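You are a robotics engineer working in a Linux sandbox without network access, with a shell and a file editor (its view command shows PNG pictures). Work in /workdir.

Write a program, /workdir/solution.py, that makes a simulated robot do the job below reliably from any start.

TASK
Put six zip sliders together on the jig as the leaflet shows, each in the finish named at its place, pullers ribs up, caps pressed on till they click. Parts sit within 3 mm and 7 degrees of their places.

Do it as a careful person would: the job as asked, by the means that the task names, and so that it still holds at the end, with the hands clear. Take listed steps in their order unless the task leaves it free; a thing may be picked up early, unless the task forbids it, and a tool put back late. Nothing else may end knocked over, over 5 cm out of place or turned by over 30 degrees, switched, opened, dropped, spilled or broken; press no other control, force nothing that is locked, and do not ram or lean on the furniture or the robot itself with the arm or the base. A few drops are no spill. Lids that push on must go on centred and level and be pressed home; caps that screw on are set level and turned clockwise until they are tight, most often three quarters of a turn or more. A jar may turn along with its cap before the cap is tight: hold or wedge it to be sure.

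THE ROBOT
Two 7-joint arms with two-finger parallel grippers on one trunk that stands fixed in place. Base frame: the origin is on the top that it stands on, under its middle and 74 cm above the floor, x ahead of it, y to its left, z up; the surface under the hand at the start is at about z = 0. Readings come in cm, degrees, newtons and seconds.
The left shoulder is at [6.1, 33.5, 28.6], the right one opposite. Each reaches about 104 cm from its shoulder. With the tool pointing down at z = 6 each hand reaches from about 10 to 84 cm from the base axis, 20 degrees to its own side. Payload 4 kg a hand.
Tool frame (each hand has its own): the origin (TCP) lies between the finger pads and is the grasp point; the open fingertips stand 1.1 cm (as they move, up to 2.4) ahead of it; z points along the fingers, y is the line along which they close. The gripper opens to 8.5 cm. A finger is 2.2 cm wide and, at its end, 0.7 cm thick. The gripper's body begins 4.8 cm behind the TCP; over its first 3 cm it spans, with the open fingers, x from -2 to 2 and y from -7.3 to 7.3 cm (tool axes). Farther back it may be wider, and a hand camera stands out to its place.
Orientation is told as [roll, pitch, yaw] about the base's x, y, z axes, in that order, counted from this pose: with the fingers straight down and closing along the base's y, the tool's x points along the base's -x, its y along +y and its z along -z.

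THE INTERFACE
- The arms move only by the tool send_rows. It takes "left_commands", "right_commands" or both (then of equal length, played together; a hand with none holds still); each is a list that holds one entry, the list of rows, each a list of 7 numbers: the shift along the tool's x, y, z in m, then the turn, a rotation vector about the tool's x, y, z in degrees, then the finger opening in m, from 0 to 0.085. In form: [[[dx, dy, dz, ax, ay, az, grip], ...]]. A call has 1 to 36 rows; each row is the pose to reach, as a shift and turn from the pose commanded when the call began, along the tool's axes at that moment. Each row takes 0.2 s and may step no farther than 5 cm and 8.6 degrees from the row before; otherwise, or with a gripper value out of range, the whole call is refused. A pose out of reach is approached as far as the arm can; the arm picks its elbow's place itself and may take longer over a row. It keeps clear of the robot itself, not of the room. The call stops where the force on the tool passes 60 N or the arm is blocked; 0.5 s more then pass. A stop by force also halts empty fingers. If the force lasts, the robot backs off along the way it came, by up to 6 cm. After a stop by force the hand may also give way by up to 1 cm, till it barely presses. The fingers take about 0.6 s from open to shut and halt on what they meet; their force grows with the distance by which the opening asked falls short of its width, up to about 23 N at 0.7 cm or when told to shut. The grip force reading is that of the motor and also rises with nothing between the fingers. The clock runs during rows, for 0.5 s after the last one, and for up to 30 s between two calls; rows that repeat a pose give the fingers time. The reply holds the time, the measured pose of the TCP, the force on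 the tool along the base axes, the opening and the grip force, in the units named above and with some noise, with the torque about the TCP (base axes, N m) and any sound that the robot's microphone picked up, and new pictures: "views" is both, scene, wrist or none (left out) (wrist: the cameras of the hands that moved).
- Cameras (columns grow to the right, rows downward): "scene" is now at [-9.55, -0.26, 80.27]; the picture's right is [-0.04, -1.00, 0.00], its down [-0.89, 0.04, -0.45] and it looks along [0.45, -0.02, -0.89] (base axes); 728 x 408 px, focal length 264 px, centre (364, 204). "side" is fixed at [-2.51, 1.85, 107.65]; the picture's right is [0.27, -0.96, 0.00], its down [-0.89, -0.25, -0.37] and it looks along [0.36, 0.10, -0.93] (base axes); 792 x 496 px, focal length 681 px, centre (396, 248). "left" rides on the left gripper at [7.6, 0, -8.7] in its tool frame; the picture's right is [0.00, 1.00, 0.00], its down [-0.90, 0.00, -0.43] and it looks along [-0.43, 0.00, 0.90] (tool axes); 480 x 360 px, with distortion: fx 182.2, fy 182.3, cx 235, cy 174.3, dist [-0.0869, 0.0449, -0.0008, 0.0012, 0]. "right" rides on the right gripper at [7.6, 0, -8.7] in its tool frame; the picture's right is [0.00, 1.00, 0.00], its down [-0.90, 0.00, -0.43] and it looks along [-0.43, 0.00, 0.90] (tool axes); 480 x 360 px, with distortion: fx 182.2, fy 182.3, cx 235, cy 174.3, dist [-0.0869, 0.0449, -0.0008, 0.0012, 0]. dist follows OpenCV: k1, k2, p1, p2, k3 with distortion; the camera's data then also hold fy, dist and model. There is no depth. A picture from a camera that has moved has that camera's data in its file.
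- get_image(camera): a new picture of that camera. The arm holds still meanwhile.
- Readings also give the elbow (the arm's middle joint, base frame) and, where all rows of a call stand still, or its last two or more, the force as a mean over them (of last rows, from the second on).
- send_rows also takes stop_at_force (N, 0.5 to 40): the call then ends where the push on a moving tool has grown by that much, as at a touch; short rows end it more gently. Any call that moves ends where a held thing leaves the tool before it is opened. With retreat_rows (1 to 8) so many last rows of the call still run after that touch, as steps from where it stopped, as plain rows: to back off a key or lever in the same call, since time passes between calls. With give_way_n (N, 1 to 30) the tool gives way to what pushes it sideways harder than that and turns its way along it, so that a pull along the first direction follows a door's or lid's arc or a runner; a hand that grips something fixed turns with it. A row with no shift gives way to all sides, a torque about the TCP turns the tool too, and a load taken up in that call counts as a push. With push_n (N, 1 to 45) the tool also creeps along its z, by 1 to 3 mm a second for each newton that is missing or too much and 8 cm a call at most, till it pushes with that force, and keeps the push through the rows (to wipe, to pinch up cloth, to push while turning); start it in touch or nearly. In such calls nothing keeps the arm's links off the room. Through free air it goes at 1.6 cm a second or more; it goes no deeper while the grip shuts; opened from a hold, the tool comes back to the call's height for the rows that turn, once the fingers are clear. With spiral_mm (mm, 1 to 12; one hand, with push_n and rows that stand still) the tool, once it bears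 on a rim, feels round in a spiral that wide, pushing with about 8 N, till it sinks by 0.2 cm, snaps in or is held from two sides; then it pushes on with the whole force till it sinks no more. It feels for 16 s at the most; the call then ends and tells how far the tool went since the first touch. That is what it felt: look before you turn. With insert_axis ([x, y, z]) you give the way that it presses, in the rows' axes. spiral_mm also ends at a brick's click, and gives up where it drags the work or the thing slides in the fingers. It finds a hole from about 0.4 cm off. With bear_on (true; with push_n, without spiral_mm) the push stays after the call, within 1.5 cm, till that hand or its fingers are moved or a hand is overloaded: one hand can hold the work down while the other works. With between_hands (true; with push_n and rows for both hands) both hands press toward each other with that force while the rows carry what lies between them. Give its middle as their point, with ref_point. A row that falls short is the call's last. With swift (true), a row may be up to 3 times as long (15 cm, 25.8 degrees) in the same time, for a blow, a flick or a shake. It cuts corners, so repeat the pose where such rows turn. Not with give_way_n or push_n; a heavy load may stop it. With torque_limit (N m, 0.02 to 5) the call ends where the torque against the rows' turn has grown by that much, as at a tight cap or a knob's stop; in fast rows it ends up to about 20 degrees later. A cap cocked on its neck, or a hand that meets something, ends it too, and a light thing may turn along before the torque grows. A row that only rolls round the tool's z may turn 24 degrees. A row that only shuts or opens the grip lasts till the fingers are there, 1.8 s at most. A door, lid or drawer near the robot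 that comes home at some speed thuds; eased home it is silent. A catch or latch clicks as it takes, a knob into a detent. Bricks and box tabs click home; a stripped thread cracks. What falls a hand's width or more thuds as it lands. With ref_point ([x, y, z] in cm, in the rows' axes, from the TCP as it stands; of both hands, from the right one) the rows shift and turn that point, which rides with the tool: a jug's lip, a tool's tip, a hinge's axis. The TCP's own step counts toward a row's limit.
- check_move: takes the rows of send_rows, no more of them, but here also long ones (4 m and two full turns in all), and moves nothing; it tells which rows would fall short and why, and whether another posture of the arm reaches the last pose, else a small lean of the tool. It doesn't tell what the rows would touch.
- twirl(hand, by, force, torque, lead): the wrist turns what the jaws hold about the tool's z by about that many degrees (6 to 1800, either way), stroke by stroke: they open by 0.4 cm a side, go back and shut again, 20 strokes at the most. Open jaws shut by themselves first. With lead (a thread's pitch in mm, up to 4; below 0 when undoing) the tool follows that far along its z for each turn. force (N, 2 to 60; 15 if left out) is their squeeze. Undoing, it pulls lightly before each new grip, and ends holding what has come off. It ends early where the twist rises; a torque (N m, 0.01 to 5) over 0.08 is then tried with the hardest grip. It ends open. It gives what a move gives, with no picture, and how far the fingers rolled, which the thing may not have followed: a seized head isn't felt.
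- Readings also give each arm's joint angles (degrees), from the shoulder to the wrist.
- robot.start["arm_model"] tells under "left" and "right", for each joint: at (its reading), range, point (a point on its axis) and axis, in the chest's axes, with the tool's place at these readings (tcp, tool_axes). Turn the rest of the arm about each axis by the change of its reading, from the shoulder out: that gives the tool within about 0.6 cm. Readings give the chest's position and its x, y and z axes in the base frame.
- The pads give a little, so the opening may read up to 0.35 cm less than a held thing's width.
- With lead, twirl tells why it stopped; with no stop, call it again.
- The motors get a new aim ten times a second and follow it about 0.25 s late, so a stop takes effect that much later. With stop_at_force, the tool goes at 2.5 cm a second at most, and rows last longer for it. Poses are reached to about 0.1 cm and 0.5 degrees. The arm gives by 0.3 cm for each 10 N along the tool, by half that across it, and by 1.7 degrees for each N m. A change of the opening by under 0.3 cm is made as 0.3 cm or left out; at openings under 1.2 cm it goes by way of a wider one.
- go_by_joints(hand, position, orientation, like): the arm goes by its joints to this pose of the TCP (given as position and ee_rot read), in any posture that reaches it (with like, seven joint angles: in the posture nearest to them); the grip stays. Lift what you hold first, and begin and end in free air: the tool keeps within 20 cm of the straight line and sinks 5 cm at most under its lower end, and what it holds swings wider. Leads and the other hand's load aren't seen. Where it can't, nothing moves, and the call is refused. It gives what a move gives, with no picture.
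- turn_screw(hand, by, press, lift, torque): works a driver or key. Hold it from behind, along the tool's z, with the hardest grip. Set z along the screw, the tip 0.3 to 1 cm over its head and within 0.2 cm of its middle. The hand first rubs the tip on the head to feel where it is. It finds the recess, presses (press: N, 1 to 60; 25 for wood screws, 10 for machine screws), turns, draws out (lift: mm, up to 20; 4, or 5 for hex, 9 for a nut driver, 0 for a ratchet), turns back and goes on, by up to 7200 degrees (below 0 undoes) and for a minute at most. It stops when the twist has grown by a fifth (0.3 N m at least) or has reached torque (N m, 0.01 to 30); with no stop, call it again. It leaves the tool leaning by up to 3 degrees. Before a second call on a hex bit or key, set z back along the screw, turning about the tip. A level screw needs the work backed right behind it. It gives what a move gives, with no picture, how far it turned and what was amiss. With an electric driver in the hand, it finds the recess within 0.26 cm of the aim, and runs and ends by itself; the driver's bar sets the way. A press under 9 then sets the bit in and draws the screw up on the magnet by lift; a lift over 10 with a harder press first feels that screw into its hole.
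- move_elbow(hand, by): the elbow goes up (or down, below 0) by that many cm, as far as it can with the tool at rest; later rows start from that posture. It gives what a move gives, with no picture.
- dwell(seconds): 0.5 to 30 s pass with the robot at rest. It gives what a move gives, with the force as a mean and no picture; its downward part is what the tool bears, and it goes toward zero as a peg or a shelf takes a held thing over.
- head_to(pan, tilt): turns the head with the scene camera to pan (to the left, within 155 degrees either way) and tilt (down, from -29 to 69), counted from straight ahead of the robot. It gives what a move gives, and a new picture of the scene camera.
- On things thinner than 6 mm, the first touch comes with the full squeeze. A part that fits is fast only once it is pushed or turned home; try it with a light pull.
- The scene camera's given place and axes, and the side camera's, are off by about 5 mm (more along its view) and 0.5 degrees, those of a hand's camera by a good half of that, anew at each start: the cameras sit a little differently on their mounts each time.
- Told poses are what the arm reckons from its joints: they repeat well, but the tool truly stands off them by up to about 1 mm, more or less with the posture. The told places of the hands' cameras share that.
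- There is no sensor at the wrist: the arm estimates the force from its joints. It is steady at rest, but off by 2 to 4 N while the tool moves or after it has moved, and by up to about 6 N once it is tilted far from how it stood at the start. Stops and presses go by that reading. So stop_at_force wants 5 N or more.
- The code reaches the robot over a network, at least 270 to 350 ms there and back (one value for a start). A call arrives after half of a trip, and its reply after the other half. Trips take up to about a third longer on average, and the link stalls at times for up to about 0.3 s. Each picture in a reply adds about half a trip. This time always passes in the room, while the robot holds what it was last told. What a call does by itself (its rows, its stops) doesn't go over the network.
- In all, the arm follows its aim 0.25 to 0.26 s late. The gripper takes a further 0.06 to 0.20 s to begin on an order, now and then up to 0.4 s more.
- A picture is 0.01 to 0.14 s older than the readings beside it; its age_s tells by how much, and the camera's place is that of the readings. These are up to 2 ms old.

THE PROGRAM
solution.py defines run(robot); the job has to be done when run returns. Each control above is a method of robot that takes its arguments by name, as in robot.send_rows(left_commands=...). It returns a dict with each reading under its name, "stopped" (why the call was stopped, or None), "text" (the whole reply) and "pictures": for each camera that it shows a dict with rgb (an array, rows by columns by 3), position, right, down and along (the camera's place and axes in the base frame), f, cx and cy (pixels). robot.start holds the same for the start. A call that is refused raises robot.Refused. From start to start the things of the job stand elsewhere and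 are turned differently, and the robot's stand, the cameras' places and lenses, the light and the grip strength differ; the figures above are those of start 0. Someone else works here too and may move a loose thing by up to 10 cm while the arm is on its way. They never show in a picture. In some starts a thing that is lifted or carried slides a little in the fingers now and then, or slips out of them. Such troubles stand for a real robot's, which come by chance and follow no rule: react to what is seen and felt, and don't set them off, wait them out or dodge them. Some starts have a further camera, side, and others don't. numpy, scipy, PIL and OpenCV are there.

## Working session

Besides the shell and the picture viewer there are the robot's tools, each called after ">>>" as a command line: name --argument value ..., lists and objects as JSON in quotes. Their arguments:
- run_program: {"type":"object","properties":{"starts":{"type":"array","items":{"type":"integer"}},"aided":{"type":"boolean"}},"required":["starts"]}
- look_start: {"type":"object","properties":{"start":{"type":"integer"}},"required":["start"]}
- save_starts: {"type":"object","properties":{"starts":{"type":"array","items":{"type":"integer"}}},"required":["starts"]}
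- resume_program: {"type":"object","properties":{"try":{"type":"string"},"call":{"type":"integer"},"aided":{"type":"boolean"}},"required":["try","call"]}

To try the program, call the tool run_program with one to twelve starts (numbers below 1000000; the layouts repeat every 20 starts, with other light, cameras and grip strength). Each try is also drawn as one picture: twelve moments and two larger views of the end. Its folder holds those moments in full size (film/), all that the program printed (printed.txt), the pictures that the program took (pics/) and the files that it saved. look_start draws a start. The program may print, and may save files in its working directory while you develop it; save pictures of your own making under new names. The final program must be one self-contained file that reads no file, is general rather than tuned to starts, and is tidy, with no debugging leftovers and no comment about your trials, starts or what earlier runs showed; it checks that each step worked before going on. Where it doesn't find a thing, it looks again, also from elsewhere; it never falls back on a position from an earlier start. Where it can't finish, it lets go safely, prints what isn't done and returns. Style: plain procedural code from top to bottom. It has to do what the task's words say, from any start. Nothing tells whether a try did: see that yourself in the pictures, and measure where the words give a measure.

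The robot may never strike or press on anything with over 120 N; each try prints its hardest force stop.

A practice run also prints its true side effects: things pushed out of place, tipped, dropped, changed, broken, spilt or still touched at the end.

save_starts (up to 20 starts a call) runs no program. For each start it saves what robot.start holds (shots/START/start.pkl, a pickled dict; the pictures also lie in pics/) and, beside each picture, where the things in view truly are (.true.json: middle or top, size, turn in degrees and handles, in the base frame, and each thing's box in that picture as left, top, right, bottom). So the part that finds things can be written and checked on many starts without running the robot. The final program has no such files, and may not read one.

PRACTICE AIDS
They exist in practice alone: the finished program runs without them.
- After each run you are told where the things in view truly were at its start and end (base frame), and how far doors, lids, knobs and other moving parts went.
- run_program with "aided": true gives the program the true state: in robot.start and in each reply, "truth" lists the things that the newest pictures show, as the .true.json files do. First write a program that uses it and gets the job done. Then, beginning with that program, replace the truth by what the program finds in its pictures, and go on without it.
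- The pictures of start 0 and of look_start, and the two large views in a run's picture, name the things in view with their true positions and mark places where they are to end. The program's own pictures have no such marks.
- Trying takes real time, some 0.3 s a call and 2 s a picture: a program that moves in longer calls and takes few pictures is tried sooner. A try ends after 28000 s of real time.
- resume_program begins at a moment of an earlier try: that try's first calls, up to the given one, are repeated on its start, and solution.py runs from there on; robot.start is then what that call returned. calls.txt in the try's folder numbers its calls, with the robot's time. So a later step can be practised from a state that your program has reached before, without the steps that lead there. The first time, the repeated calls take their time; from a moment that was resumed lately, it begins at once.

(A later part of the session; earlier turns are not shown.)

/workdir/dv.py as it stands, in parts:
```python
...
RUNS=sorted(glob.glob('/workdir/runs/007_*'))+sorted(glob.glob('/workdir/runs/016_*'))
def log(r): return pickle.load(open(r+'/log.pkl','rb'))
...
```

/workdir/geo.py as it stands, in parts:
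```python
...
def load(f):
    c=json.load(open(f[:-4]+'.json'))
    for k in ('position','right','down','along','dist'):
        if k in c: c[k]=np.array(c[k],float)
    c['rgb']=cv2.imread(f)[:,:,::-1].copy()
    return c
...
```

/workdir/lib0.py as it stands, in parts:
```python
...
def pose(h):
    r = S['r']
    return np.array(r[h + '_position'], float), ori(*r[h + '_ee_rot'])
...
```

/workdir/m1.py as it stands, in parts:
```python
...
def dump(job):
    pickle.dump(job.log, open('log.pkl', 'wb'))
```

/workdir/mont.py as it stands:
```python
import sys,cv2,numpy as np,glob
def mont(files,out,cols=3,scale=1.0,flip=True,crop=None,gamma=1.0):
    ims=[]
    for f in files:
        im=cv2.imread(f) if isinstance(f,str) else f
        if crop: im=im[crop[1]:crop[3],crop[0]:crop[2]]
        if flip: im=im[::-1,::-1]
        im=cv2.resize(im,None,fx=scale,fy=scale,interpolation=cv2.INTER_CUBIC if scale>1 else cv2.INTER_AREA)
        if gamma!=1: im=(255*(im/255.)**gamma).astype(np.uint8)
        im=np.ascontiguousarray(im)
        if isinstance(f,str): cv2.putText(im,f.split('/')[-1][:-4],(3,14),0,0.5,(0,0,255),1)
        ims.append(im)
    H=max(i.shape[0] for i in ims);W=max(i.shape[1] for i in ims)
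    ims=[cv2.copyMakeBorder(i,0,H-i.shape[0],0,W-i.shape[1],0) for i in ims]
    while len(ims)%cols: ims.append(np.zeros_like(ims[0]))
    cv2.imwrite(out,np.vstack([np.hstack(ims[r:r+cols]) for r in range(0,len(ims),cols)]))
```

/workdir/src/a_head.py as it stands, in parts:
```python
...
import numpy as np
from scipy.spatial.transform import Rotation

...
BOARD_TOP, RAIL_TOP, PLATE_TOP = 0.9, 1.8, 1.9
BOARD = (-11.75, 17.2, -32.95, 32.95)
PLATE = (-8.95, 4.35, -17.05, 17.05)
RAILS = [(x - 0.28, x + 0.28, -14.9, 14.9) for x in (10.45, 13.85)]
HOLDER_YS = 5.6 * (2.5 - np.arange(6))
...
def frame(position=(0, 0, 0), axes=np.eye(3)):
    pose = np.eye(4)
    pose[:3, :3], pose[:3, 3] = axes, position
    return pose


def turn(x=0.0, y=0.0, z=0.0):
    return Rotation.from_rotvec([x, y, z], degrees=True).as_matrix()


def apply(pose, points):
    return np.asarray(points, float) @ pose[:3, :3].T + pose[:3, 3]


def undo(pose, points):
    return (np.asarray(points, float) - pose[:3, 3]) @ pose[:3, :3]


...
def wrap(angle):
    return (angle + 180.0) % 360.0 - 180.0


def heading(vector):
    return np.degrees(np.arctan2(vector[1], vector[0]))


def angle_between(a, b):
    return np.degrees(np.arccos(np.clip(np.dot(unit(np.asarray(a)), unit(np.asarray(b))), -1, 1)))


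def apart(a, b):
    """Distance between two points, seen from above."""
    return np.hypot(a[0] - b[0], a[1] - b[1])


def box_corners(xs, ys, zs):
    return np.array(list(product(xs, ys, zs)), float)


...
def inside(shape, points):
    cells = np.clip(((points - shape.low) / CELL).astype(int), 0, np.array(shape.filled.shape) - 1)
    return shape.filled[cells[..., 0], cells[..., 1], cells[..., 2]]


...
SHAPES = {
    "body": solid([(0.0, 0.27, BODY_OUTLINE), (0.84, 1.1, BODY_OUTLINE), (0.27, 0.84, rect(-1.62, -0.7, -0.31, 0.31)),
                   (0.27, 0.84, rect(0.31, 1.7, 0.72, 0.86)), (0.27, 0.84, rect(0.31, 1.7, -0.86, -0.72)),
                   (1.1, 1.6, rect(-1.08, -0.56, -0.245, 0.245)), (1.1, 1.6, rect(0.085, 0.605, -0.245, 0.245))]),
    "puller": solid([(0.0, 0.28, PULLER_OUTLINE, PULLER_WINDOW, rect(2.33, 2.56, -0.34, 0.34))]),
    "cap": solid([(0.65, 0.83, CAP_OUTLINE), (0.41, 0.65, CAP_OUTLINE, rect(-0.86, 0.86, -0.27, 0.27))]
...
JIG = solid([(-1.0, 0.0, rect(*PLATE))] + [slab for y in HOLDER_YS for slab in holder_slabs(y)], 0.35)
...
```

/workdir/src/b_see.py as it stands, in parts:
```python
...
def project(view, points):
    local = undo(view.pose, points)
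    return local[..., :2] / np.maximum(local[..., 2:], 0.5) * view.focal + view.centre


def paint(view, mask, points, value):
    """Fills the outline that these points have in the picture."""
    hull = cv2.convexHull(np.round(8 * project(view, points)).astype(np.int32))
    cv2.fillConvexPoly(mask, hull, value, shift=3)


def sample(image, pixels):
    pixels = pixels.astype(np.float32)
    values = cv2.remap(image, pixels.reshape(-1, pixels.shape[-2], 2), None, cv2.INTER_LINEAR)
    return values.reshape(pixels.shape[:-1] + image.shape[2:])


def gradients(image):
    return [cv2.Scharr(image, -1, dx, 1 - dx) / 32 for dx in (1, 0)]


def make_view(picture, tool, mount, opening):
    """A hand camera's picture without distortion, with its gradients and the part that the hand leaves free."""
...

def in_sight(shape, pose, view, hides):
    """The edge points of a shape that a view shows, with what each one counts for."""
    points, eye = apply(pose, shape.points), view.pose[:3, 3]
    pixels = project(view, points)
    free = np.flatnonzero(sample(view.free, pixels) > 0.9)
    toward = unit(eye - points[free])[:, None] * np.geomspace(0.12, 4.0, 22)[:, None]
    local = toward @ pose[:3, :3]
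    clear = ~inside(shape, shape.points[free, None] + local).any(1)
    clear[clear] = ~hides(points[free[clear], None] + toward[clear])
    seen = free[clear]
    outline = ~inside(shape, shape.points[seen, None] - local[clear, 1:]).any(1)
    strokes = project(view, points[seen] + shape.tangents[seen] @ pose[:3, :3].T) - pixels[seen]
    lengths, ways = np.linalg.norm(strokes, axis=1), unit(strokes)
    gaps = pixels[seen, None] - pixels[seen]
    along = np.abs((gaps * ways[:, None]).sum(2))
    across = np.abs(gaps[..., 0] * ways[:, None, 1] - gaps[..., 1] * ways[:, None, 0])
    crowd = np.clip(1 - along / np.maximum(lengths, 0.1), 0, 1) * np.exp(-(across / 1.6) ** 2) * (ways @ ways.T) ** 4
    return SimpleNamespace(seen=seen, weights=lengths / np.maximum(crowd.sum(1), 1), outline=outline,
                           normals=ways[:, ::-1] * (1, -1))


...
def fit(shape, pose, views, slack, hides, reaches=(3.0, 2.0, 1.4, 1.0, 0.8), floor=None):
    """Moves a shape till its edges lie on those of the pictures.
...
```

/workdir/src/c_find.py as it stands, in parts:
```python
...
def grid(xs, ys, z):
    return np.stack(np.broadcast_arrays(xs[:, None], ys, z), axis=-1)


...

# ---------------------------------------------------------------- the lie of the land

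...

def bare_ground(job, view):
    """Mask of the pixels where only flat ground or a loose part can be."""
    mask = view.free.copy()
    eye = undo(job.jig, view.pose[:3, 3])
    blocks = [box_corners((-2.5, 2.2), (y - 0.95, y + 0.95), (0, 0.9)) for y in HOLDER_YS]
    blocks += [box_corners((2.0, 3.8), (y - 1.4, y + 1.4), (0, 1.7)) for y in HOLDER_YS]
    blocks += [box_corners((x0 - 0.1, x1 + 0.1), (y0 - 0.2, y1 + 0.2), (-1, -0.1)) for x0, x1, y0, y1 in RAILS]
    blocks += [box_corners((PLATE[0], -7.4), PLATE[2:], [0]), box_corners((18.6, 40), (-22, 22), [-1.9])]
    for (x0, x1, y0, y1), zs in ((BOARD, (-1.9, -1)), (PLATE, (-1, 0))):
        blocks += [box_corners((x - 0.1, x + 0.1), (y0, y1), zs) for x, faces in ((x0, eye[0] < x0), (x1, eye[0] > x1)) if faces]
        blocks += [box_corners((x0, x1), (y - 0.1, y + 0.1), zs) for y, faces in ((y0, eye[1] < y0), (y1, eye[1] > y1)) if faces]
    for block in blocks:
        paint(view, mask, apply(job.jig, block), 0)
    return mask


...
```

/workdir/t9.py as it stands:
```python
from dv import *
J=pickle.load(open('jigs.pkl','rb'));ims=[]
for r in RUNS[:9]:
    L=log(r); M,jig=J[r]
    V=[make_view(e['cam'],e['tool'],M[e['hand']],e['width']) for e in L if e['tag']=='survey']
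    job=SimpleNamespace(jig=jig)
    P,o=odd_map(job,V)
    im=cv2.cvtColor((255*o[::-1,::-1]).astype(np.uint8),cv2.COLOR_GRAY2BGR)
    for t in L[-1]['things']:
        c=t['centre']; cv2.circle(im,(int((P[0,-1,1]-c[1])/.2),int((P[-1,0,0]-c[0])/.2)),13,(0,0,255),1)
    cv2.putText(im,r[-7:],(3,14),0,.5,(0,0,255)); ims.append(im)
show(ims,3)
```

View /workdir/v/a.png

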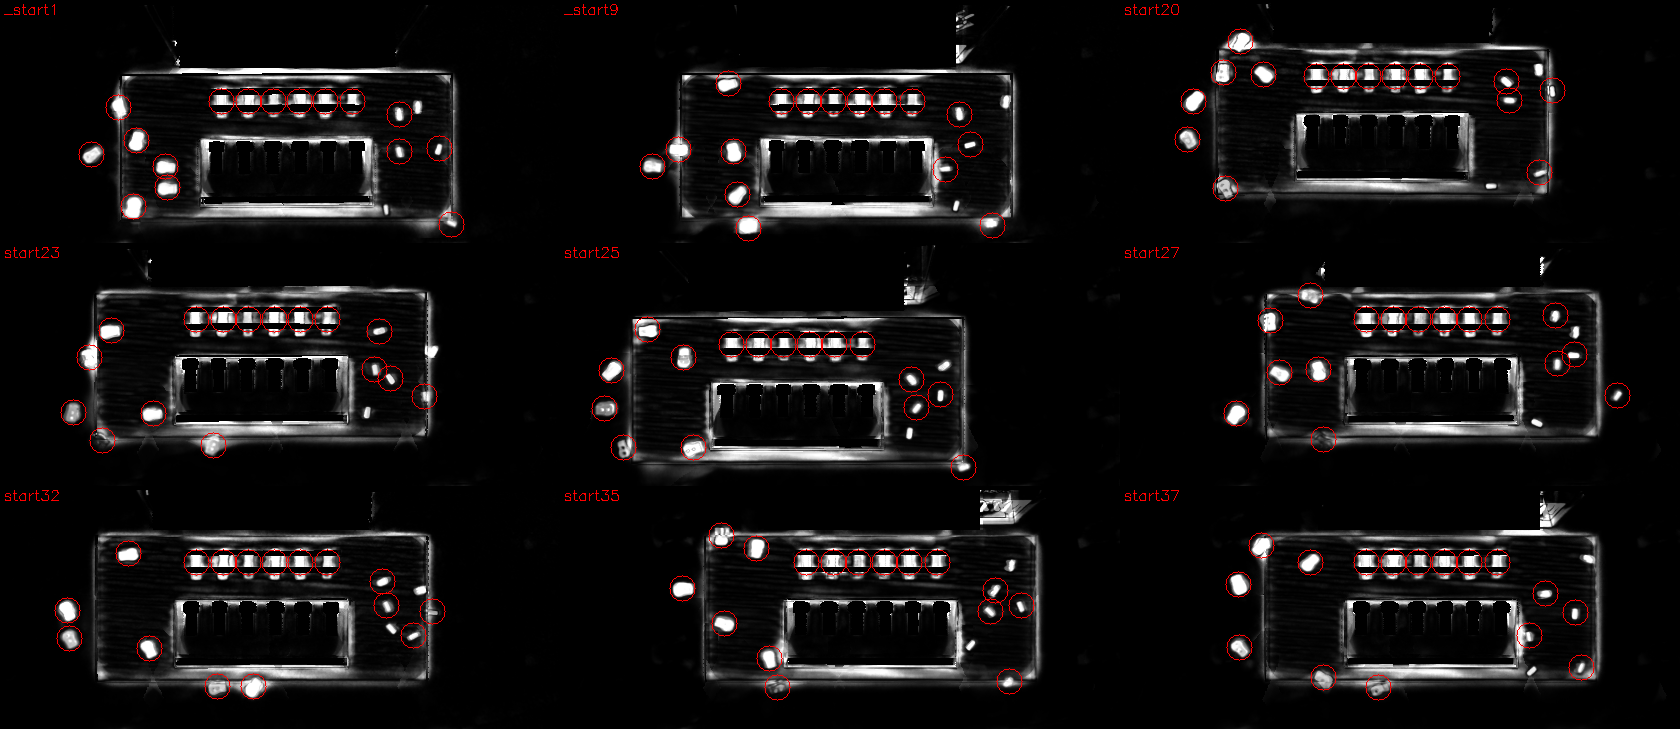

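```bash
cd /workdir && python - <<'E'
import pickle,numpy as np,glob,json
for s in range(20):
    T={}
    for f in glob.glob(f'shots/{s}/**/*.true.json',recursive=True):
        d=json.load(open(f)); d=d if isinstance(d,list) else d.get('things',d.get('truth'))
        for t in d: T[(t['name'],tuple(t['centre']))]=t
    P=[t['centre'] for t in T.values() if 'puller' in t['name']]
    cx=P[0][0]-11.7; cy=max(p[1] for p in P)-13.1
    print(s,round(cx,1),round(cy,1),'; '.join('%s %s(%.1f,%.1f,%.1f) y%d t%d'%(t['name'][0],t['name'].split()[-1][0],t['centre'][0]-cx,t['centre'][1]-cy,t['centre'][2],t['yaw'],t['tilt']) for t in T.values() if t.get('tilt',0)>3))
E
```

```text
0 32.8 3.5 g b(18.7,28.2,1.3) y59 t17
1 27.8 -1.5 b b(10.6,33.7,1.5) y118 t30
2 32.8 -6.5 
3 32.8 3.5 s b(-12.4,31.9,1.5) y137 t26; b b(-13.4,9.6,1.3) y69 t16; g b(4.2,34.4,1.3) y-69 t29
4 32.8 -6.5 
5 27.8 8.5 b c(-12.9,-33.4,0.5) y14 t90
6 32.8 -6.5 g b(-12.6,21.8,1.5) y-46 t24
7 32.8 -6.5 s b(-12.3,21.6,1.6) y-47 t30
8 27.8 -1.5 
9 27.8 -1.5 b b(-13.6,19.6,1.1) y88 t90; g b(2.2,33.7,1.5) y-6 t25; b c(-13.0,-29.1,0.5) y26 t90
10 32.8 -11.5 
11 32.8 -1.5 b b(16.7,34.1,1.3) y-71 t37
12 32.8 3.5 g b(-13.1,1.6,1.4) y-125 t18
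13 32.8 -11.5 
14 32.8 3.5 
15 32.8 -6.5 s b(-13.2,18.9,1.3) y20 t29; b c(-12.1,-27.5,1.0) y-130 t36
16 32.8 3.5 b b(-13.2,18.8,1.4) y71 t17
17 32.8 -6.5 g b(15.1,34.1,1.4) y43 t19; s b(-13.3,10.6,1.3) y-154 t18
18 27.8 3.5 g b(2.4,33.8,1.4) y109 t30
19 32.8 -6.5 s b(-9.6,33.8,1.3) y-88 t36; s c(2.8,-33.6,1.0) y8 t35
```

```bash
cd /workdir && python - <<'E'
s=open('src/c_find.py').read()
i=s.index('def bare_ground')
s=s[:i]+'''def clear_of_jig(jig, view):
    """Mask of the pixels that show neither the hand nor the holders, the labels or the leaflet."""
    mask = view.free.copy()
    blocks = [box_corners((-3.6, 4.1), (y - 1.3, y + 1.3), (0, 1.6)) for y in HOLDER_YS]
    blocks += [box_corners((PLATE[0], -7.4), PLATE[2:], [0]), box_corners((18.6, 50), (-22, 22), [-PLATE_TOP])]
    blocks += [box_corners([32.0], (-22, 22), (-PLATE_TOP, 24))]
    for block in blocks:
        paint(view, mask, apply(jig, block), 0)
    return mask


def oddness(view, points):
    """How much the picture differs, at these points of a level grid, from the ground along both of the grid's axes."""
    colour = np.log(cv2.GaussianBlur(sample(view.rgb, project(view, points)), (0, 0), 0.7) + np.float32(12))
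    odd = []
    for axis in (0, 1):
        padded = np.pad(colour, [(35, 35) if a == axis else (0, 0) for a in range(3)], "reflect")
        change = colour - np.sort(sliding_window_view(padded, 71, axis)[..., ::5])[..., 7]
        light = change.mean(2)
        odd.append(np.hypot(np.linalg.norm(change - light[..., None], axis=2) / 0.2, np.maximum(light / 0.25, -light / 0.5)))
    return np.minimum(np.minimum(*odd), 1) ** 1.5


def odd_map(job, views):
    points = apply(job.jig, grid(np.arange(-22, 28, 0.2), np.arange(-62, 62, 0.2), 0.0))
    points[..., 2] = 1.3
    total, weight = 0.0, 0.0
    for view in views:
        sight = view.pose[:3, 3] - points
        share = (sample(clear_of_jig(job.jig, view), project(view, points)) > 0.9) * (sight[..., 2] / np.linalg.norm(sight, axis=-1)) ** 4
        total, weight = total + share * oddness(view, points), weight + share
    return points, (total / np.maximum(weight, 0.3)).astype(np.float32)
'''
open('src/c_find.py','w').write(s)
s=open('src/a_head.py').read()
s=s.replace("from scipy.spatial","from numpy.lib.stride_tricks import sliding_window_view\nfrom scipy.spatial")
open('src/a_head.py','w').write(s)
E
time python t9.py
```

```text
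real	0m5.420s
user	0m5.236s
sys	0m0.160s
```

View /workdir/v/a.png

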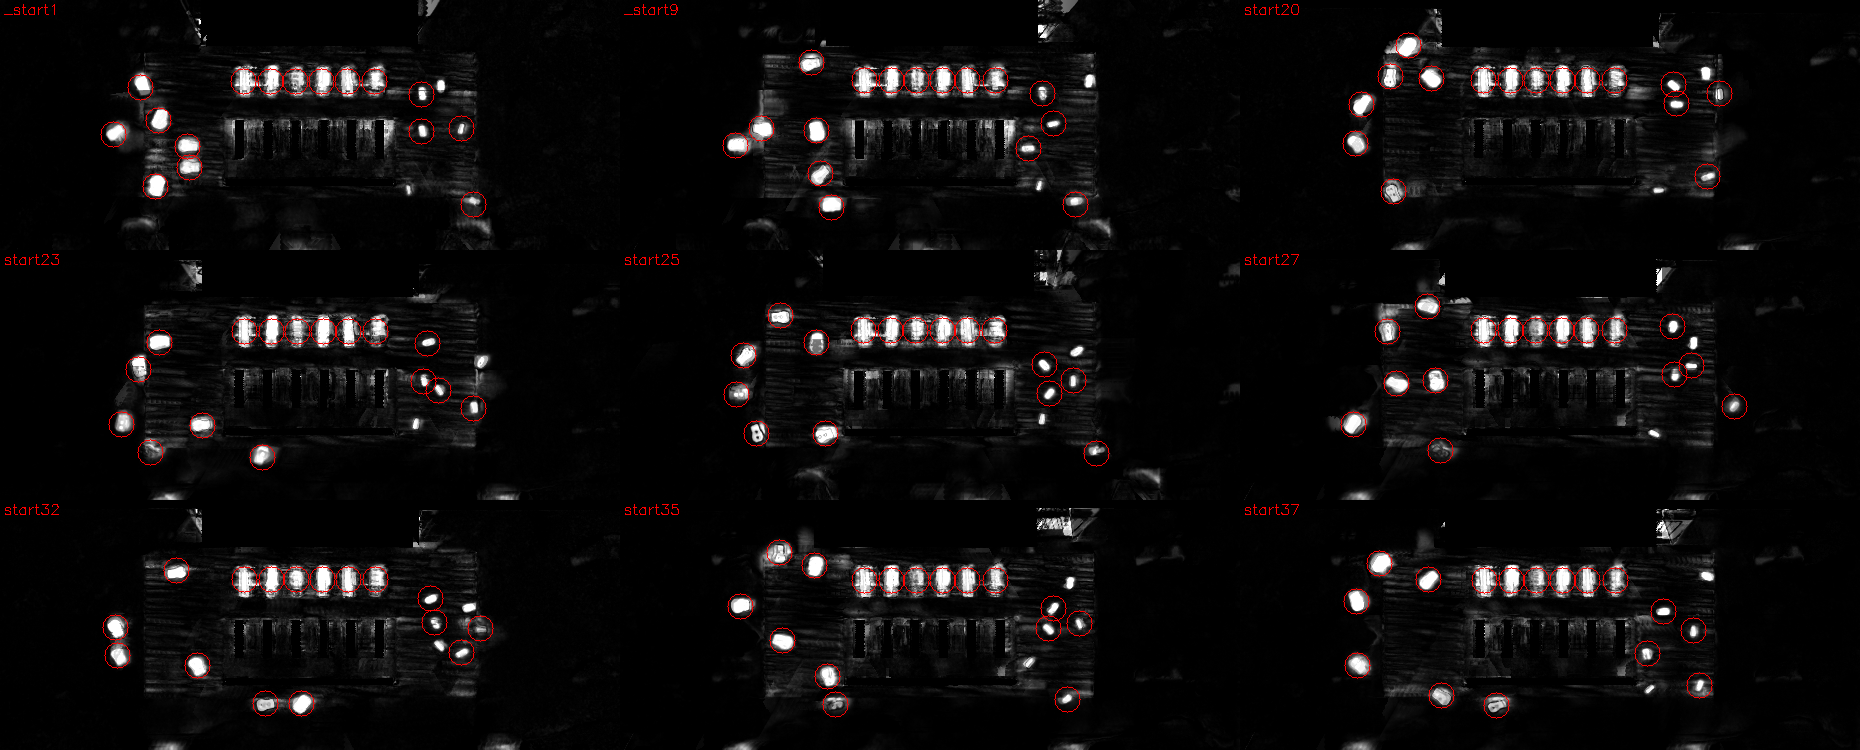

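```bash
cd /workdir && python - <<'E'
s=open('src/c_find.py').read()
i=s.index('def oddness')
s=s[:i]+'''def oddness(view, points, seen):
    """How strong the picture's edges are in their weakest direction, around these points of a level grid."""
    colour = np.log(cv2.GaussianBlur(sample(view.rgb, project(view, points)), (0, 0), 0.6) + np.float32(20))
    du, dv = gradients(colour - 0.5 * colour.mean(2, keepdims=True))
    du, dv = (slope * seen[..., None] / np.sqrt(np.sqrt((du ** 2 + dv ** 2).sum(2, keepdims=True)) + 0.03) for slope in (du, dv))
    uu, vv, uv = (cv2.GaussianBlur((a * b).sum(2), (0, 0), 3.0) for a, b in ((du, du), (dv, dv), (du, dv)))
    return (uu + vv) / 2 - np.hypot((uu - vv) / 2, uv)


def odd_map(job, views):
    points = apply(job.jig, grid(np.arange(-22, 28, 0.2), np.arange(-62, 62, 0.2), 0.0))
    points[..., 2] = 1.3
    total, weight = 0.0, 0.0
    for view in views:
        sight = view.pose[:3, 3] - points
        seen = cv2.erode(sample(clear_of_jig(job.jig, view), project(view, points)), np.ones((5, 5))) > 0.9
        share = (sight[..., 2] / np.linalg.norm(sight, axis=-1)) ** 4
        total, weight = total + share * oddness(view, points, seen), weight + share * cv2.GaussianBlur(seen.astype(float), (0, 0), 3.0)
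    return points, (total / np.maximum(weight, 0.3)).astype(np.float32)
'''
open('src/c_find.py','w').write(s)
E
sed -i 's/(255\*o\[::-1,::-1\])/(255*np.clip(o[::-1,::-1]\/.02,0,1)**.7)/' t9.py; time python t9.py
```

```text
real	0m3.103s
user	0m2.965s
sys	0m0.116s
```

View /workdir/v/a.png

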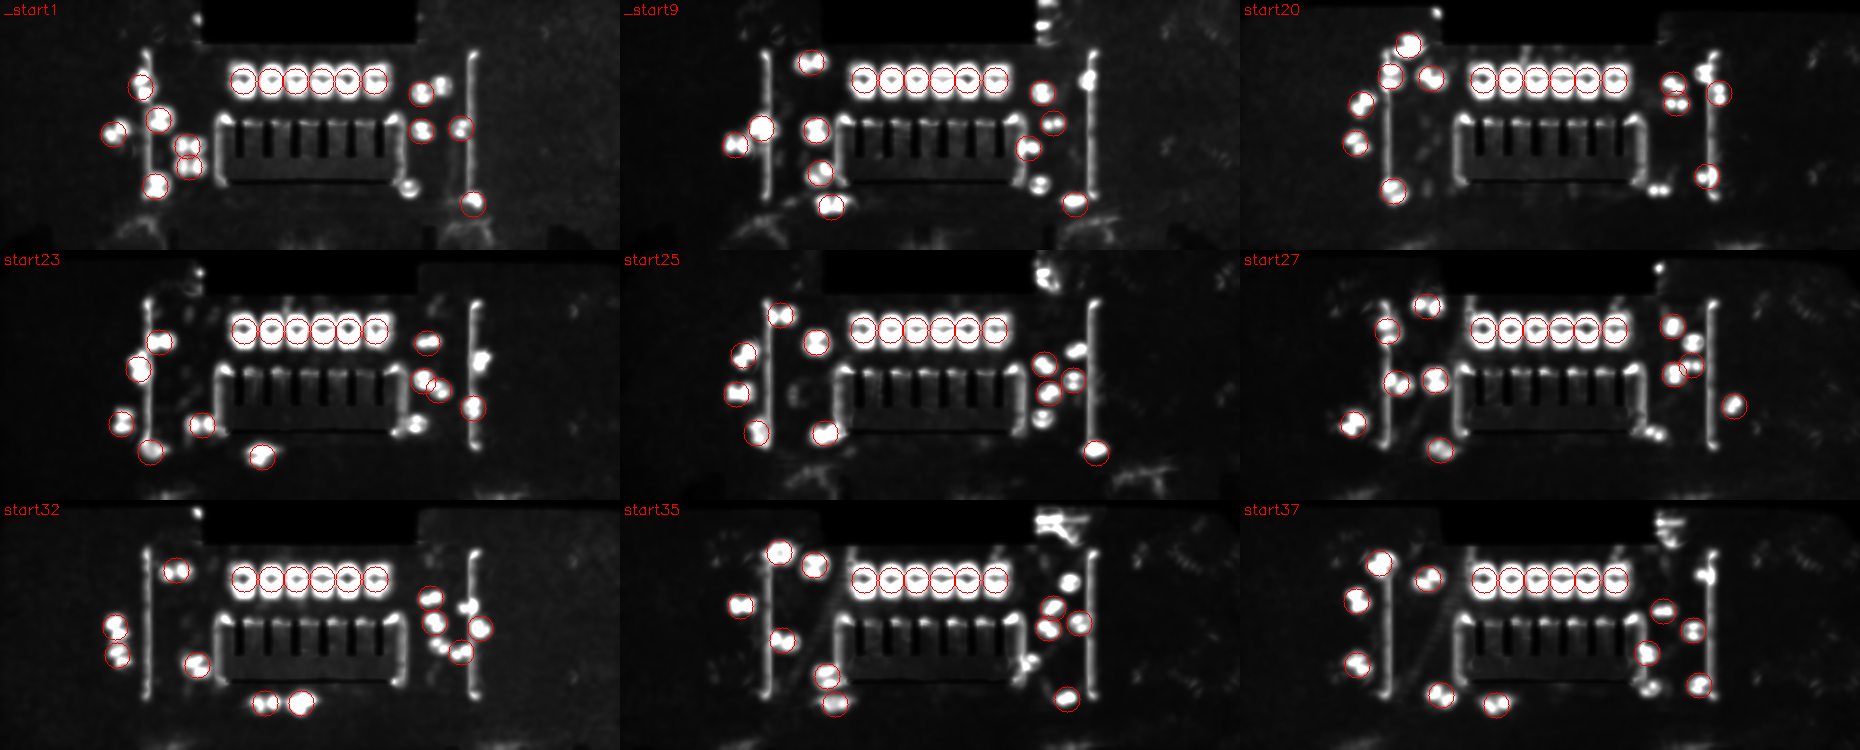

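```bash
cd /workdir && python - <<'E'
s=open('src/c_find.py').read()
i=s.index('# ---------------------------------------------------------------- the lie of the land')
open('src/c_find.py','w').write(s[:i].rstrip()+'\n')
s=open('src/a_head.py').read()
s=s.replace("from numpy.lib.stride_tricks import sliding_window_view\nfrom scipy.spatial","from scipy import ndimage\nfrom scipy.spatial")
open('src/a_head.py','w').write(s)
E
cat > src/d_parts.py <<'E'


# ---------------------------------------------------------------- finding the loose parts

def ground_map():
    """Height of the table, the board, the rack and the plate, in millimetre cells around the jig."""
    x, y, height = np.moveaxis(grid(np.arange(-29.95, 40, 0.1), np.arange(-69.95, 70, 0.1), 0.0), -1, 0).copy()
    for (x0, x1, y0, y1), top in [(BOARD, BOARD_TOP), (PLATE, PLATE_TOP)] + [(rail, RAIL_TOP) for rail in RAILS]:
        height[(x > x0) & (x < x1) & (y > y0) & (y < y1)] = top
    return height


def cells_of(job, points):
    cells = ((undo(job.jig, points)[..., :2] + (30, 70)) * 10).astype(int)
    return np.clip(cells[..., 0], 0, 699), np.clip(cells[..., 1], 0, 1399)


def middle_of(part):
    return apply(part.pose, SHAPES[part.kind].middle)


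def cover(job, place, but=None):
    """A test of which lines of sight near a place run into the ground, the jig or another known part."""
    others = [(SHAPES[part.kind], part.pose) for part in job.parts if part is not but and apart(middle_of(part), place) < 6]

    def hides(rays):
        hidden = rays[..., 2] < job.low_ground[cells_of(job, rays)] - 0.1
        for shape, pose in others + [(JIG, job.jig)]:
            hidden[:, 2:] |= inside(shape, undo(pose, rays[:, 2:]))
        return hidden.any(1)
    return hides


def corner_strength(view, points, seen):
    """How strong the picture's edges are in their weakest direction, around these points of a level grid."""
    colour = np.log(cv2.GaussianBlur(sample(view.rgb, project(view, points)), (0, 0), 0.6) + np.float32(20))
    du, dv = gradients(colour - 0.5 * colour.mean(2, keepdims=True))
    damping = seen[..., None] / np.sqrt(np.sqrt((du ** 2 + dv ** 2).sum(2, keepdims=True)) + 0.03)
    uu, vv, uv = (cv2.GaussianBlur((a * b * damping ** 2).sum(2), (0, 0), 3.0) for a, b in ((du, du), (dv, dv), (du, dv)))
    return (uu + vv) / 2 - np.hypot((uu - vv) / 2, uv)


def find_spots(job, views):
    """Places where a loose part may lie, the likeliest first."""
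    points = apply(job.jig, grid(np.arange(-22, 28, 0.2), np.arange(-62, 62, 0.2), 1.3 - PLATE_TOP))
    known = [box_corners((-2.5, 3.8), (y - 1.3, y + 1.3), (0, 1.6)) for y in HOLDER_YS]
    known += [box_corners((PLATE[0], -7.4), PLATE[2:], [0]), box_corners((18.6, 45), (-23, 23), (-PLATE_TOP, -PLATE_TOP + 0.1)),
              np.vstack([box_corners([18.6], (-22, 22), [-PLATE_TOP]), box_corners([32], (-22, 22), (-PLATE_TOP, 23))])]
    total, weight = 0.0, 0.0
    for view in views:
        mask, sight = view.free.copy(), view.pose[:3, 3] - points
        for block in known:
            if (undo(view.pose, apply(job.jig, block))[:, 2] > 0.5).any():
                paint(view, mask, apply(job.jig, block), 0)
        seen = cv2.erode(sample(mask, project(view, points)), np.ones((5, 5))) > 0.9
        share = (sight[..., 2] / np.linalg.norm(sight, axis=-1)) ** 4
        total = total + share * corner_strength(view, points, seen)
        weight = weight + share * cv2.GaussianBlur(seen.astype(float), (0, 0), 3.0)
    strength = total / np.maximum(weight, 0.3)
    strength = cv2.GaussianBlur(strength - ndimage.percentile_filter(strength, 30, (71, 1)), (0, 0), 3.5)
    peaks = (strength == ndimage.maximum_filter(strength, 7)) & (strength > 0.003)
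    return [(s,p) for s,p in zip(np.sort(-strength[peaks]),points[peaks][np.argsort(-strength[peaks])])]


def ways_to_lie(kind, plain):
    """Orientations of a part: upright, or else (not plain) leaning, on its side or upside down."""
    leans = [turn(x=by * np.cos(way), y=by * np.sin(way)) for by in (17, 33) for way in np.radians(np.arange(0, 360, 45))]
    odd = {"body": leans + [turn(x=side * 90) @ turn(z=side * -6.8) for side in (1, -1)] + [turn(x=by) for by in (151, 180, 209)],
           "cap": leans + [turn(x=by) for by in (62, 90, 118, 180, 242, 270, 298)],
           "puller": [turn(y=by) for by in (-10, 10, -20, 20)] + [turn(x=by) for by in (-30, 30)]}
    yaws = np.arange(0, 180 if kind == "cap" else 360, 6 if kind == "puller" else 10)
    return [turn(z=yaw) @ lie for lie in ([np.eye(3)] if plain else odd[kind]) for yaw in yaws]


def edge_maps(view):
    """For twelve directions, how good an edge (0 to 1) lies at or beside each pixel."""
    maps = []
    for way in np.radians(np.arange(0, 180, 15)):
        across = np.linalg.norm(view.du * np.cos(way) + view.dv * np.sin(way), axis=2)
        along = np.linalg.norm(view.du * np.sin(way) - view.dv * np.cos(way), axis=2)
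        strength = np.maximum(across - 1.2 * along, 0).astype(np.float32)
        maps.append(cv2.GaussianBlur(strength / (strength + 1.5 * view.grain), (0, 0), 0.8))
    return np.where(view.free > 0, maps, 0.25).astype(np.float32)


def search(job, kind, place, radius, views, orientations):
    """Lays a part on the ground around a place in each orientation; gives the best pose for each, the best first."""
    shape, steps = SHAPES[kind], np.arange(-radius, radius + 0.01, 0.15)
    spots = (grid(steps, steps, 0.0) + (place[0], place[1], 0)).reshape(-1, 3)
    found = []
    for axes in orientations:
        arms = (shape.points - shape.middle) @ axes.T
        under = arms[(shape.points[:, 2] < 0.01) | (arms[:, 2] < arms[:, 2].min() + 0.3)][::2]
        spots[:, 2] = (job.low_ground[cells_of(job, spots[:, None] + under)] - under[:, 2]).max(1)
        centre, score = np.median(spots, axis=0), np.zeros(len(spots))
        for view in views:
            sight = in_sight(shape, frame(centre - axes @ shape.middle, axes), view, nothing, anywhere=True)
            pixels = project(view, spots)[:, None] + project(view, centre + arms[sight.seen]) - project(view, centre)
            columns, rows = np.moveaxis(np.clip(np.round(pixels).astype(int), 0, np.array(view.free.shape[::-1]) - 1), -1, 0)
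            ways = np.round(heading(sight.normals.T) / 15).astype(int) % 12
            score += (view.edges[ways, rows, columns] - 0.25) @ (sight.weights * np.where(sight.outline, 1.0, 0.6))
        found.append((score.max(), frame(spots[score.argmax()] - axes @ shape.middle, axes)))
    return [pose for _, pose in sorted(found, key=lambda pair: -pair[0])]


def settle(job, kind, pose, views, but=None):
    """Fits a part that lies about so; one that is all but flat on even ground is taken to be flat."""
    shape = SHAPES[kind]
    hides = cover(job, apply(pose, shape.middle), but)
    found = fit(shape, pose, views, (0.5, 0.5, 0.3, 8, 8, 8), hides, floor=lambda points: job.low_ground[cells_of(job, points)])
    found.flat = False
    if angle_between(found.pose[:3, 2], (0, 0, 1)) < 14:
        axes, middle = turn(z=heading(found.pose[:3, 0])), apply(found.pose, shape.middle)
        pose = frame(middle - axes @ shape.middle, axes)
        pose[2, 3] = job.low_ground[cells_of(job, apply(pose, shape.points))].max()
        flat = fit(shape, pose, views, (0.5, 0.5, 0.03, 0.001, 0.001, 8), hides, (2.0, 1.4, 1.0, 0.8))
        if flat.score > found.score - 0.1 * abs(found.score):
            found = flat
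            found.flat = True
    found.kind = kind
    return found


def identify(job, place, radius, views, kinds):
    """The part that best explains what the views show around a place."""
    for view in views:
        if not hasattr(view, "edges"):
            view.edges = edge_maps(view)
    fits = []
    for plain in (True, False):
        for kind in kinds:
            poses = search(job, kind, place, radius, views, ways_to_lie(kind, plain))
            fits += [settle(job, kind, pose, views) for pose in poses[:4 if plain else 14]]
    return sorted(fits, key=lambda found: -found.score)
E
python - <<'E'
s=open('/workdir/src/b_see.py').read()
s=s.replace("def in_sight(shape, pose, view, hides):","def in_sight(shape, pose, view, hides, anywhere=False):").replace("free = np.flatnonzero(sample(view.free, pixels) > 0.9)","free = np.flatnonzero((sample(view.free, pixels) > 0.9) | anywhere)")
open('/workdir/src/b_see.py','w').write(s)
E
cat >> dv.py <<'E'
_G=ground_map()
def fake_job(jig): return SimpleNamespace(jig=jig,parts=[],ground=_G,low_ground=ndimage.minimum_filter(_G,3))
E
cat > t10.py <<'E'
from dv import *
J=pickle.load(open('jigs.pkl','rb'))
for r in RUNS:
    L=log(r); M,jig=J[r]; job=fake_job(jig); t=time.time()
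    V=[make_view(e['cam'],e['tool'],M[e['hand']],e['width']) for e in L if e['tag']=='survey']
    S=find_spots(job,V); T=[t for t in L[-1]['things']]
    S=[(s,p) for s,p in S if not (abs(undo(jig,p)[1])<15.5 and 7.5<undo(jig,p)[0]<16)]
    def tag(p):
        t=min(T,key=lambda t:apart(p,t['centre'])); d=apart(p,t['centre'])
        return '%s%.1f'%(t['name'].split()[-1][0],d) if d<2.2 else '(%d,%d)'%tuple(undo(jig,p)[:2])
    print(r[-7:],round(time.time()-t,1),' '.join('%d:%s'%(-s*1000,tag(p)) for s,p in S),'MISS',[t['name'] for t in T if 'pull' not in t['name'] and min(apart(p,t['centre']) for s,p in S)>1.5])
E
python t10.py
```

```text
_start1 0.3 29:b0.7 27:b0.9 26:b1.0 25:b1.7 24:b1.6 23:c0.7 20:b1.4 20:c1.0 20:b0.5 20:b1.4 19:c0.5 19:b1.2 18:(11,-26) 16:b0.9 16:(3,16) 14:b1.2 14:(3,-16) 14:c0.5 12:(-10,-19) 8:(16,-32) 7:(16,32) 4:(-8,17) 3:(3,12) MISS ['black slider body']
_start9 0.3 32:b0.6 31:b0.9 28:b1.3 27:b1.6 26:c0.8 24:c0.1 23:b1.3 23:c0.9 22:b1.3 21:(12,-31) 20:b0.8 19:b1.2 18:b1.2 15:(-8,-22) 15:(3,17) 15:(3,-16) 13:c0.6 12:b1.3 9:(16,-32) 8:(16,32) 6:(3,12) 5:(-8,-17) 4:(3,6) 4:(3,1) 3:(-11,32) 3:(-16,-33) 3:(3,-10) 3:(-16,33) MISS []
start20 0.3 33:b1.1 30:b1.1 27:b1.5 25:b0.9 22:(13,-30) 22:b1.5 20:c0.3 18:c0.6 18:b1.0 18:c1.0 17:c1.1 17:b0.9 17:b1.2 16:b1.3 16:b1.0 16:c0.9 15:c0.8 15:(3,17) 14:(-10,-21) 11:(3,-16) 9:(16,-32) 7:(-11,-32) 5:(3,12) 5:(-8,-17) 5:(3,6) 5:(-8,17) 4:(3,-4) 4:(3,-9) 3:(-22,-37) 3:(3,1) 3:(-22,-40) MISS []
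start23 0.3 39:b1.3 34:b1.3 28:b0.8 28:(5,-34) 25:b0.8 25:c0.8 21:c0.7 21:c0.8 19:(-7,-21) 19:b0.7 18:b0.9 17:b1.5 14:(3,17) 13:b1.3 11:(4,-17) 10:(16,-33) 8:(16,32) 8:(-8,-17) 7:(-11,-32) 5:(3,6) 5:(3,12) 4:(-22,28) 3:(-22,-38) 3:(3,0) MISS ['silver slider cap']
start25 0.3 35:b1.2 30:b0.7 30:c0.9 28:b1.2 27:b1.0 26:b0.9 23:c0.3 23:(7,-29) 23:b1.0 22:c0.7 20:b1.2 17:b1.3 16:b0.8 15:c0.5 15:(-5,-22) 13:(3,-16) 13:(3,16) 10:(16,-32) 7:(20,-24) 6:(3,12) 6:(3,1) 5:(3,6) 5:(-7,-17) 4:(3,-4) 4:(23,-23) MISS []
start27 0.3 30:b0.9 28:b1.0 26:b1.0 25:b1.0 24:c0.2 23:c0.5 22:b1.7 22:b1.1 21:b1.8 20:(9,-28) 20:b1.3 17:c0.5 17:(3,-16) 14:b1.6 13:(4,17) 13:(-8,-20) 13:(-9,-21) 12:c0.5 12:b0.8 10:b1.5 9:(16,-32) 7:(16,32) 7:(3,-4) 6:(3,-10) 6:(-11,-32) 6:(3,1) 6:(-10,32) 5:(-8,17) 4:(16,15) 4:(3,6) MISS ['silver slider body', 'black slider body']
start32 0.3 37:b1.1 36:b0.8 28:b1.0 27:c0.4 25:(6,-32) 23:c0.8 23:c0.7 22:b1.0 22:b1.5 21:c0.6 21:b1.2 20:b1.2 18:b1.1 17:b1.7 17:b1.4 16:(4,-16) 15:b1.0 15:(-1,-26) 15:(3,16) 11:(16,-32) 8:(-8,-17) 7:(-11,-32) 7:(16,32) 6:(3,-10) 5:(3,-4) 5:(3,12) 5:(-8,17) 4:(-10,32) 3:(3,6) 3:(3,0) 3:(-21,-38) MISS []
start35 0.3 35:(23,-24) 30:b1.1 30:b0.8 29:b1.4 27:b1.0 26:c0.5 25:(11,-27) 25:b0.9 25:c0.5 24:c0.7 23:b0.9 22:b1.2 21:b1.1 21:b1.1 20:(3,-16) 17:c0.6 16:b0.9 14:(-5,-19) 14:b1.2 13:b1.3 11:(3,17) 10:(16,-32) 7:(3,-4) 7:(3,-10) 7:(3,1) 6:(-10,32) 6:(-11,-32) 5:(3,6) 3:(-21,-28) MISS []
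start37 0.3 33:b1.0 30:b0.6 29:b1.0 29:b1.2 21:c0.5 21:c0.1 21:b1.1 20:b1.2 20:b0.8 19:b1.1 18:b1.1 18:b1.3 17:c0.3 17:b1.2 17:(12,-31) 16:c0.6 15:(3,-16) 13:(3,16) 11:(-9,-20) 9:(19,-24) 8:(16,-32) 6:(3,-4) 6:(-10,32) 6:(3,1) 5:(3,-10) 4:(-8,17) 4:(3,6) MISS []
start39 0.3 28:b1.0 28:b1.0 27:c0.3 27:b1.0 25:c0.4 25:b0.8 23:c0.7 23:b1.2 23:c0.7 20:b0.7 19:(3,-16) 19:b1.2 19:b1.5 19:b1.9 18:(8,-29) 17:b0.8 16:b1.3 14:(-2,-21) 11:(4,17) 10:(16,-32) 7:(16,32) 6:(-11,-32) 6:(3,-10) 6:(-7,-18) 5:(3,-4) 5:(3,1) 5:(-8,17) 4:(3,6) 3:(-21,-28) MISS ['silver slider body']
```

```bash
cd /workdir && cat > t11.py <<'E'
from dv import *
from multiprocessing import Pool
J=pickle.load(open('jigs.pkl','rb'))
def cases(r):
    L=log(r); M,jig=J[r]; job=fake_job(jig); out=[]
    for t in L[-1]['things']:
        E={e['tag'][0]:e for e in L if isinstance(e['tag'],tuple) and e['tag'][1]['centre']==t['centre']}
        if len(E)<2: continue
        V={k:make_view(e['cam'],e['tool'],M[e['hand']],e['width']) for k,e in E.items()}
        # follow movers
        now=[min([u for u in e['truth'] if u['name']==t['name']] or [t],key=lambda u:apart(u['centre'],t['centre'])) for e in E.values()]
        if max(apart(u['centre'],t['centre']) for u in now)>.15: continue
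        out.append((t,V))
    return job,out
def err(f,t):
    d=apply(f.pose,SHAPES[f.kind].middle)-t['centre']; dy=wrap(heading(f.pose[:,0])-t['yaw']-90)
    if f.kind=='cap': dy=wrap(2*dy)/2
    return d,dy,angle_between(f.pose[:3,2],(0,0,1))
def one(r):
    job,C=cases(r); rng=np.random.default_rng(1); res=[]
    for t,V in C:
        t0=time.time()
        views=[V['look'],V.get('side',V['pre'])]
        F=identify(job,np.add(t['centre'],[*rng.uniform(-1,1,2),0]),1.8,views,('body','cap'))
        res.append((r,t,F,time.time()-t0))
    return res
if __name__=='__main__':
    R=sum(Pool(2).map(one,RUNS),[]); pickle.dump(R,open('ident.pkl','wb'))
    good=[]
    for i,(r,t,F,dt) in enumerate(R):
        f=F[0]; d,dy,tilt=err(f,t)
        ok=f.kind in t['name'] and np.linalg.norm(d[:2])<.25 and abs(dy)<6 and abs(tilt-t['tilt'])<7
        if ok and not t['tilt']: good.append((f.kind=='cap',*d,dy,f.score,min(f.shares),max(f.shares),f.flat,dt)); continue
        print(i,r[-7:],t['name'][:1],t['name'][-4:],t['tilt'],'OK' if ok else 'BAD',f.kind,d,round(dy),round(tilt),round(f.score,1),np.array(f.shares))
    g=np.array(good,float)
    for c in (0,1):
        x=g[g[:,0]==c,1:]; print(len(x),'mean',x.mean(0),'sd',x.std(0),'min',x.min(0),sep='\n')
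E
time python t11.py
```

```text
Still running in the background as job /tmp/bash_jobs.1000/6e7ee43a43d5 (pid 2986).
```

```bash
cat /tmp/bash_jobs.1000/6e7ee43a43d5/stdout /tmp/bash_jobs.1000/6e7ee43a43d5/stderr
```

```text
3 _start1 b body 30 BAD body [-0.03 -0.05 -0.17] -7 30 14.8 [0.69 0.72]
13 _start9 b body 90 BAD body [-0.03  0.06 -0.06] 91 90 14.3 [0.63 0.48]
15 _start9 g body 25 OK body [ 0.   -0.07 -0.02] -1 25 15.0 [0.62 0.77]
17 _start9 b  cap 90 BAD cap [-0.08  0.02 -0.19] -17 90 6.2 [0.62 0.57]
20 start20 g body 17 OK body [ 0.05 -0.03  0.09] -3 21 11.4 [0.78 0.6 ]
29 start20 b  cap 0 BAD cap [-0.01 -0.06  0.17] 1 10 4.2 [0.58 0.42]
32 start23 s body 26 OK body [-0.09 -0.01  0.05] 5 27 12.5 [0.5  0.49]
33 start23 b body 16 OK body [-0.01  0.12 -0.08] -1 15 12.2 [0.44 0.61]
35 start23 g body 29 OK body [-0.15  0.03 -0.26] -3 28 19.1 [0.77 0.75]
47 start25 b  cap 90 OK cap [ 0.07 -0.01 -0.04] 6 92 6.6 [0.62 0.71]
54 start27 s body 30 BAD body [ 0.03  0.04 -0.11] 8 32 20.6 [0.67 0.8 ]
57 start27 b  cap 0 BAD cap [-0.04 -0.    0.1 ] -1 9 3.4 [0.55 0.45]
60 start32 g body 18 OK body [-0.01  0.06 -0.13] -2 20 17.8 [0.67 0.63]
63 start32 b body 0 BAD body [-0.06 -0.   -0.46] 0 178 10.0 [0.69 0.63]
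68 start32 s  cap 0 BAD cap [0.09 0.05 0.41] -2 18 7.2 [0.65 0.7 ]
74 start35 s body 29 OK body [ 0.01  0.04 -0.11] -2 27 18.6 [0.8  0.76]
77 start35 b  cap 36 OK cap [ 0.05  0.08 -0.03] -3 38 4.3 [0.73 0.45]
80 start37 g body 19 OK body [ 0.04  0.04 -0.07] 4 18 13.7 [0.69 0.62]
82 start37 s body 18 OK body [ 0.07 -0.05 -0.05] -2 19 16.5 [0.74 0.61]
87 start37 b  cap 0 BAD cap [ 0.08 -0.01  0.11] -1 175 4.6 [0.63 0.59]
89 start37 b  cap 0 BAD cap [-0.03 -0.04  0.02] 0 15 4.3 [0.67 0.42]
93 start39 s body 36 OK body [ 0.05 -0.01  0.03] -1 37 11.1 [0.58 0.43]
97 start39 s  cap 35 OK cap [ 0.   -0.02 -0.01] 3 35 7.9 [0.75 0.66]
45
mean
[-0.01  0.03 -0.   -0.05 13.12  0.65  0.72  1.   11.44]
sd
[0.06 0.04 0.02 0.67 3.15 0.1  0.08 0.   0.84]
min
[-0.11 -0.06 -0.05 -1.04  6.73  0.4   0.54  1.   10.03]
31
mean
[ 0.01  0.02  0.01 -0.18  5.45  0.56  0.65  0.84 11.21]
sd
[0.03 0.05 0.02 1.26 1.08 0.09 0.07 0.37 0.78]
min
[-0.05 -0.08 -0.01 -5.39  2.73  0.36  0.48  0.    9.45]

real	11m19.915s
user	18m45.307s
sys	0m1.053s
```

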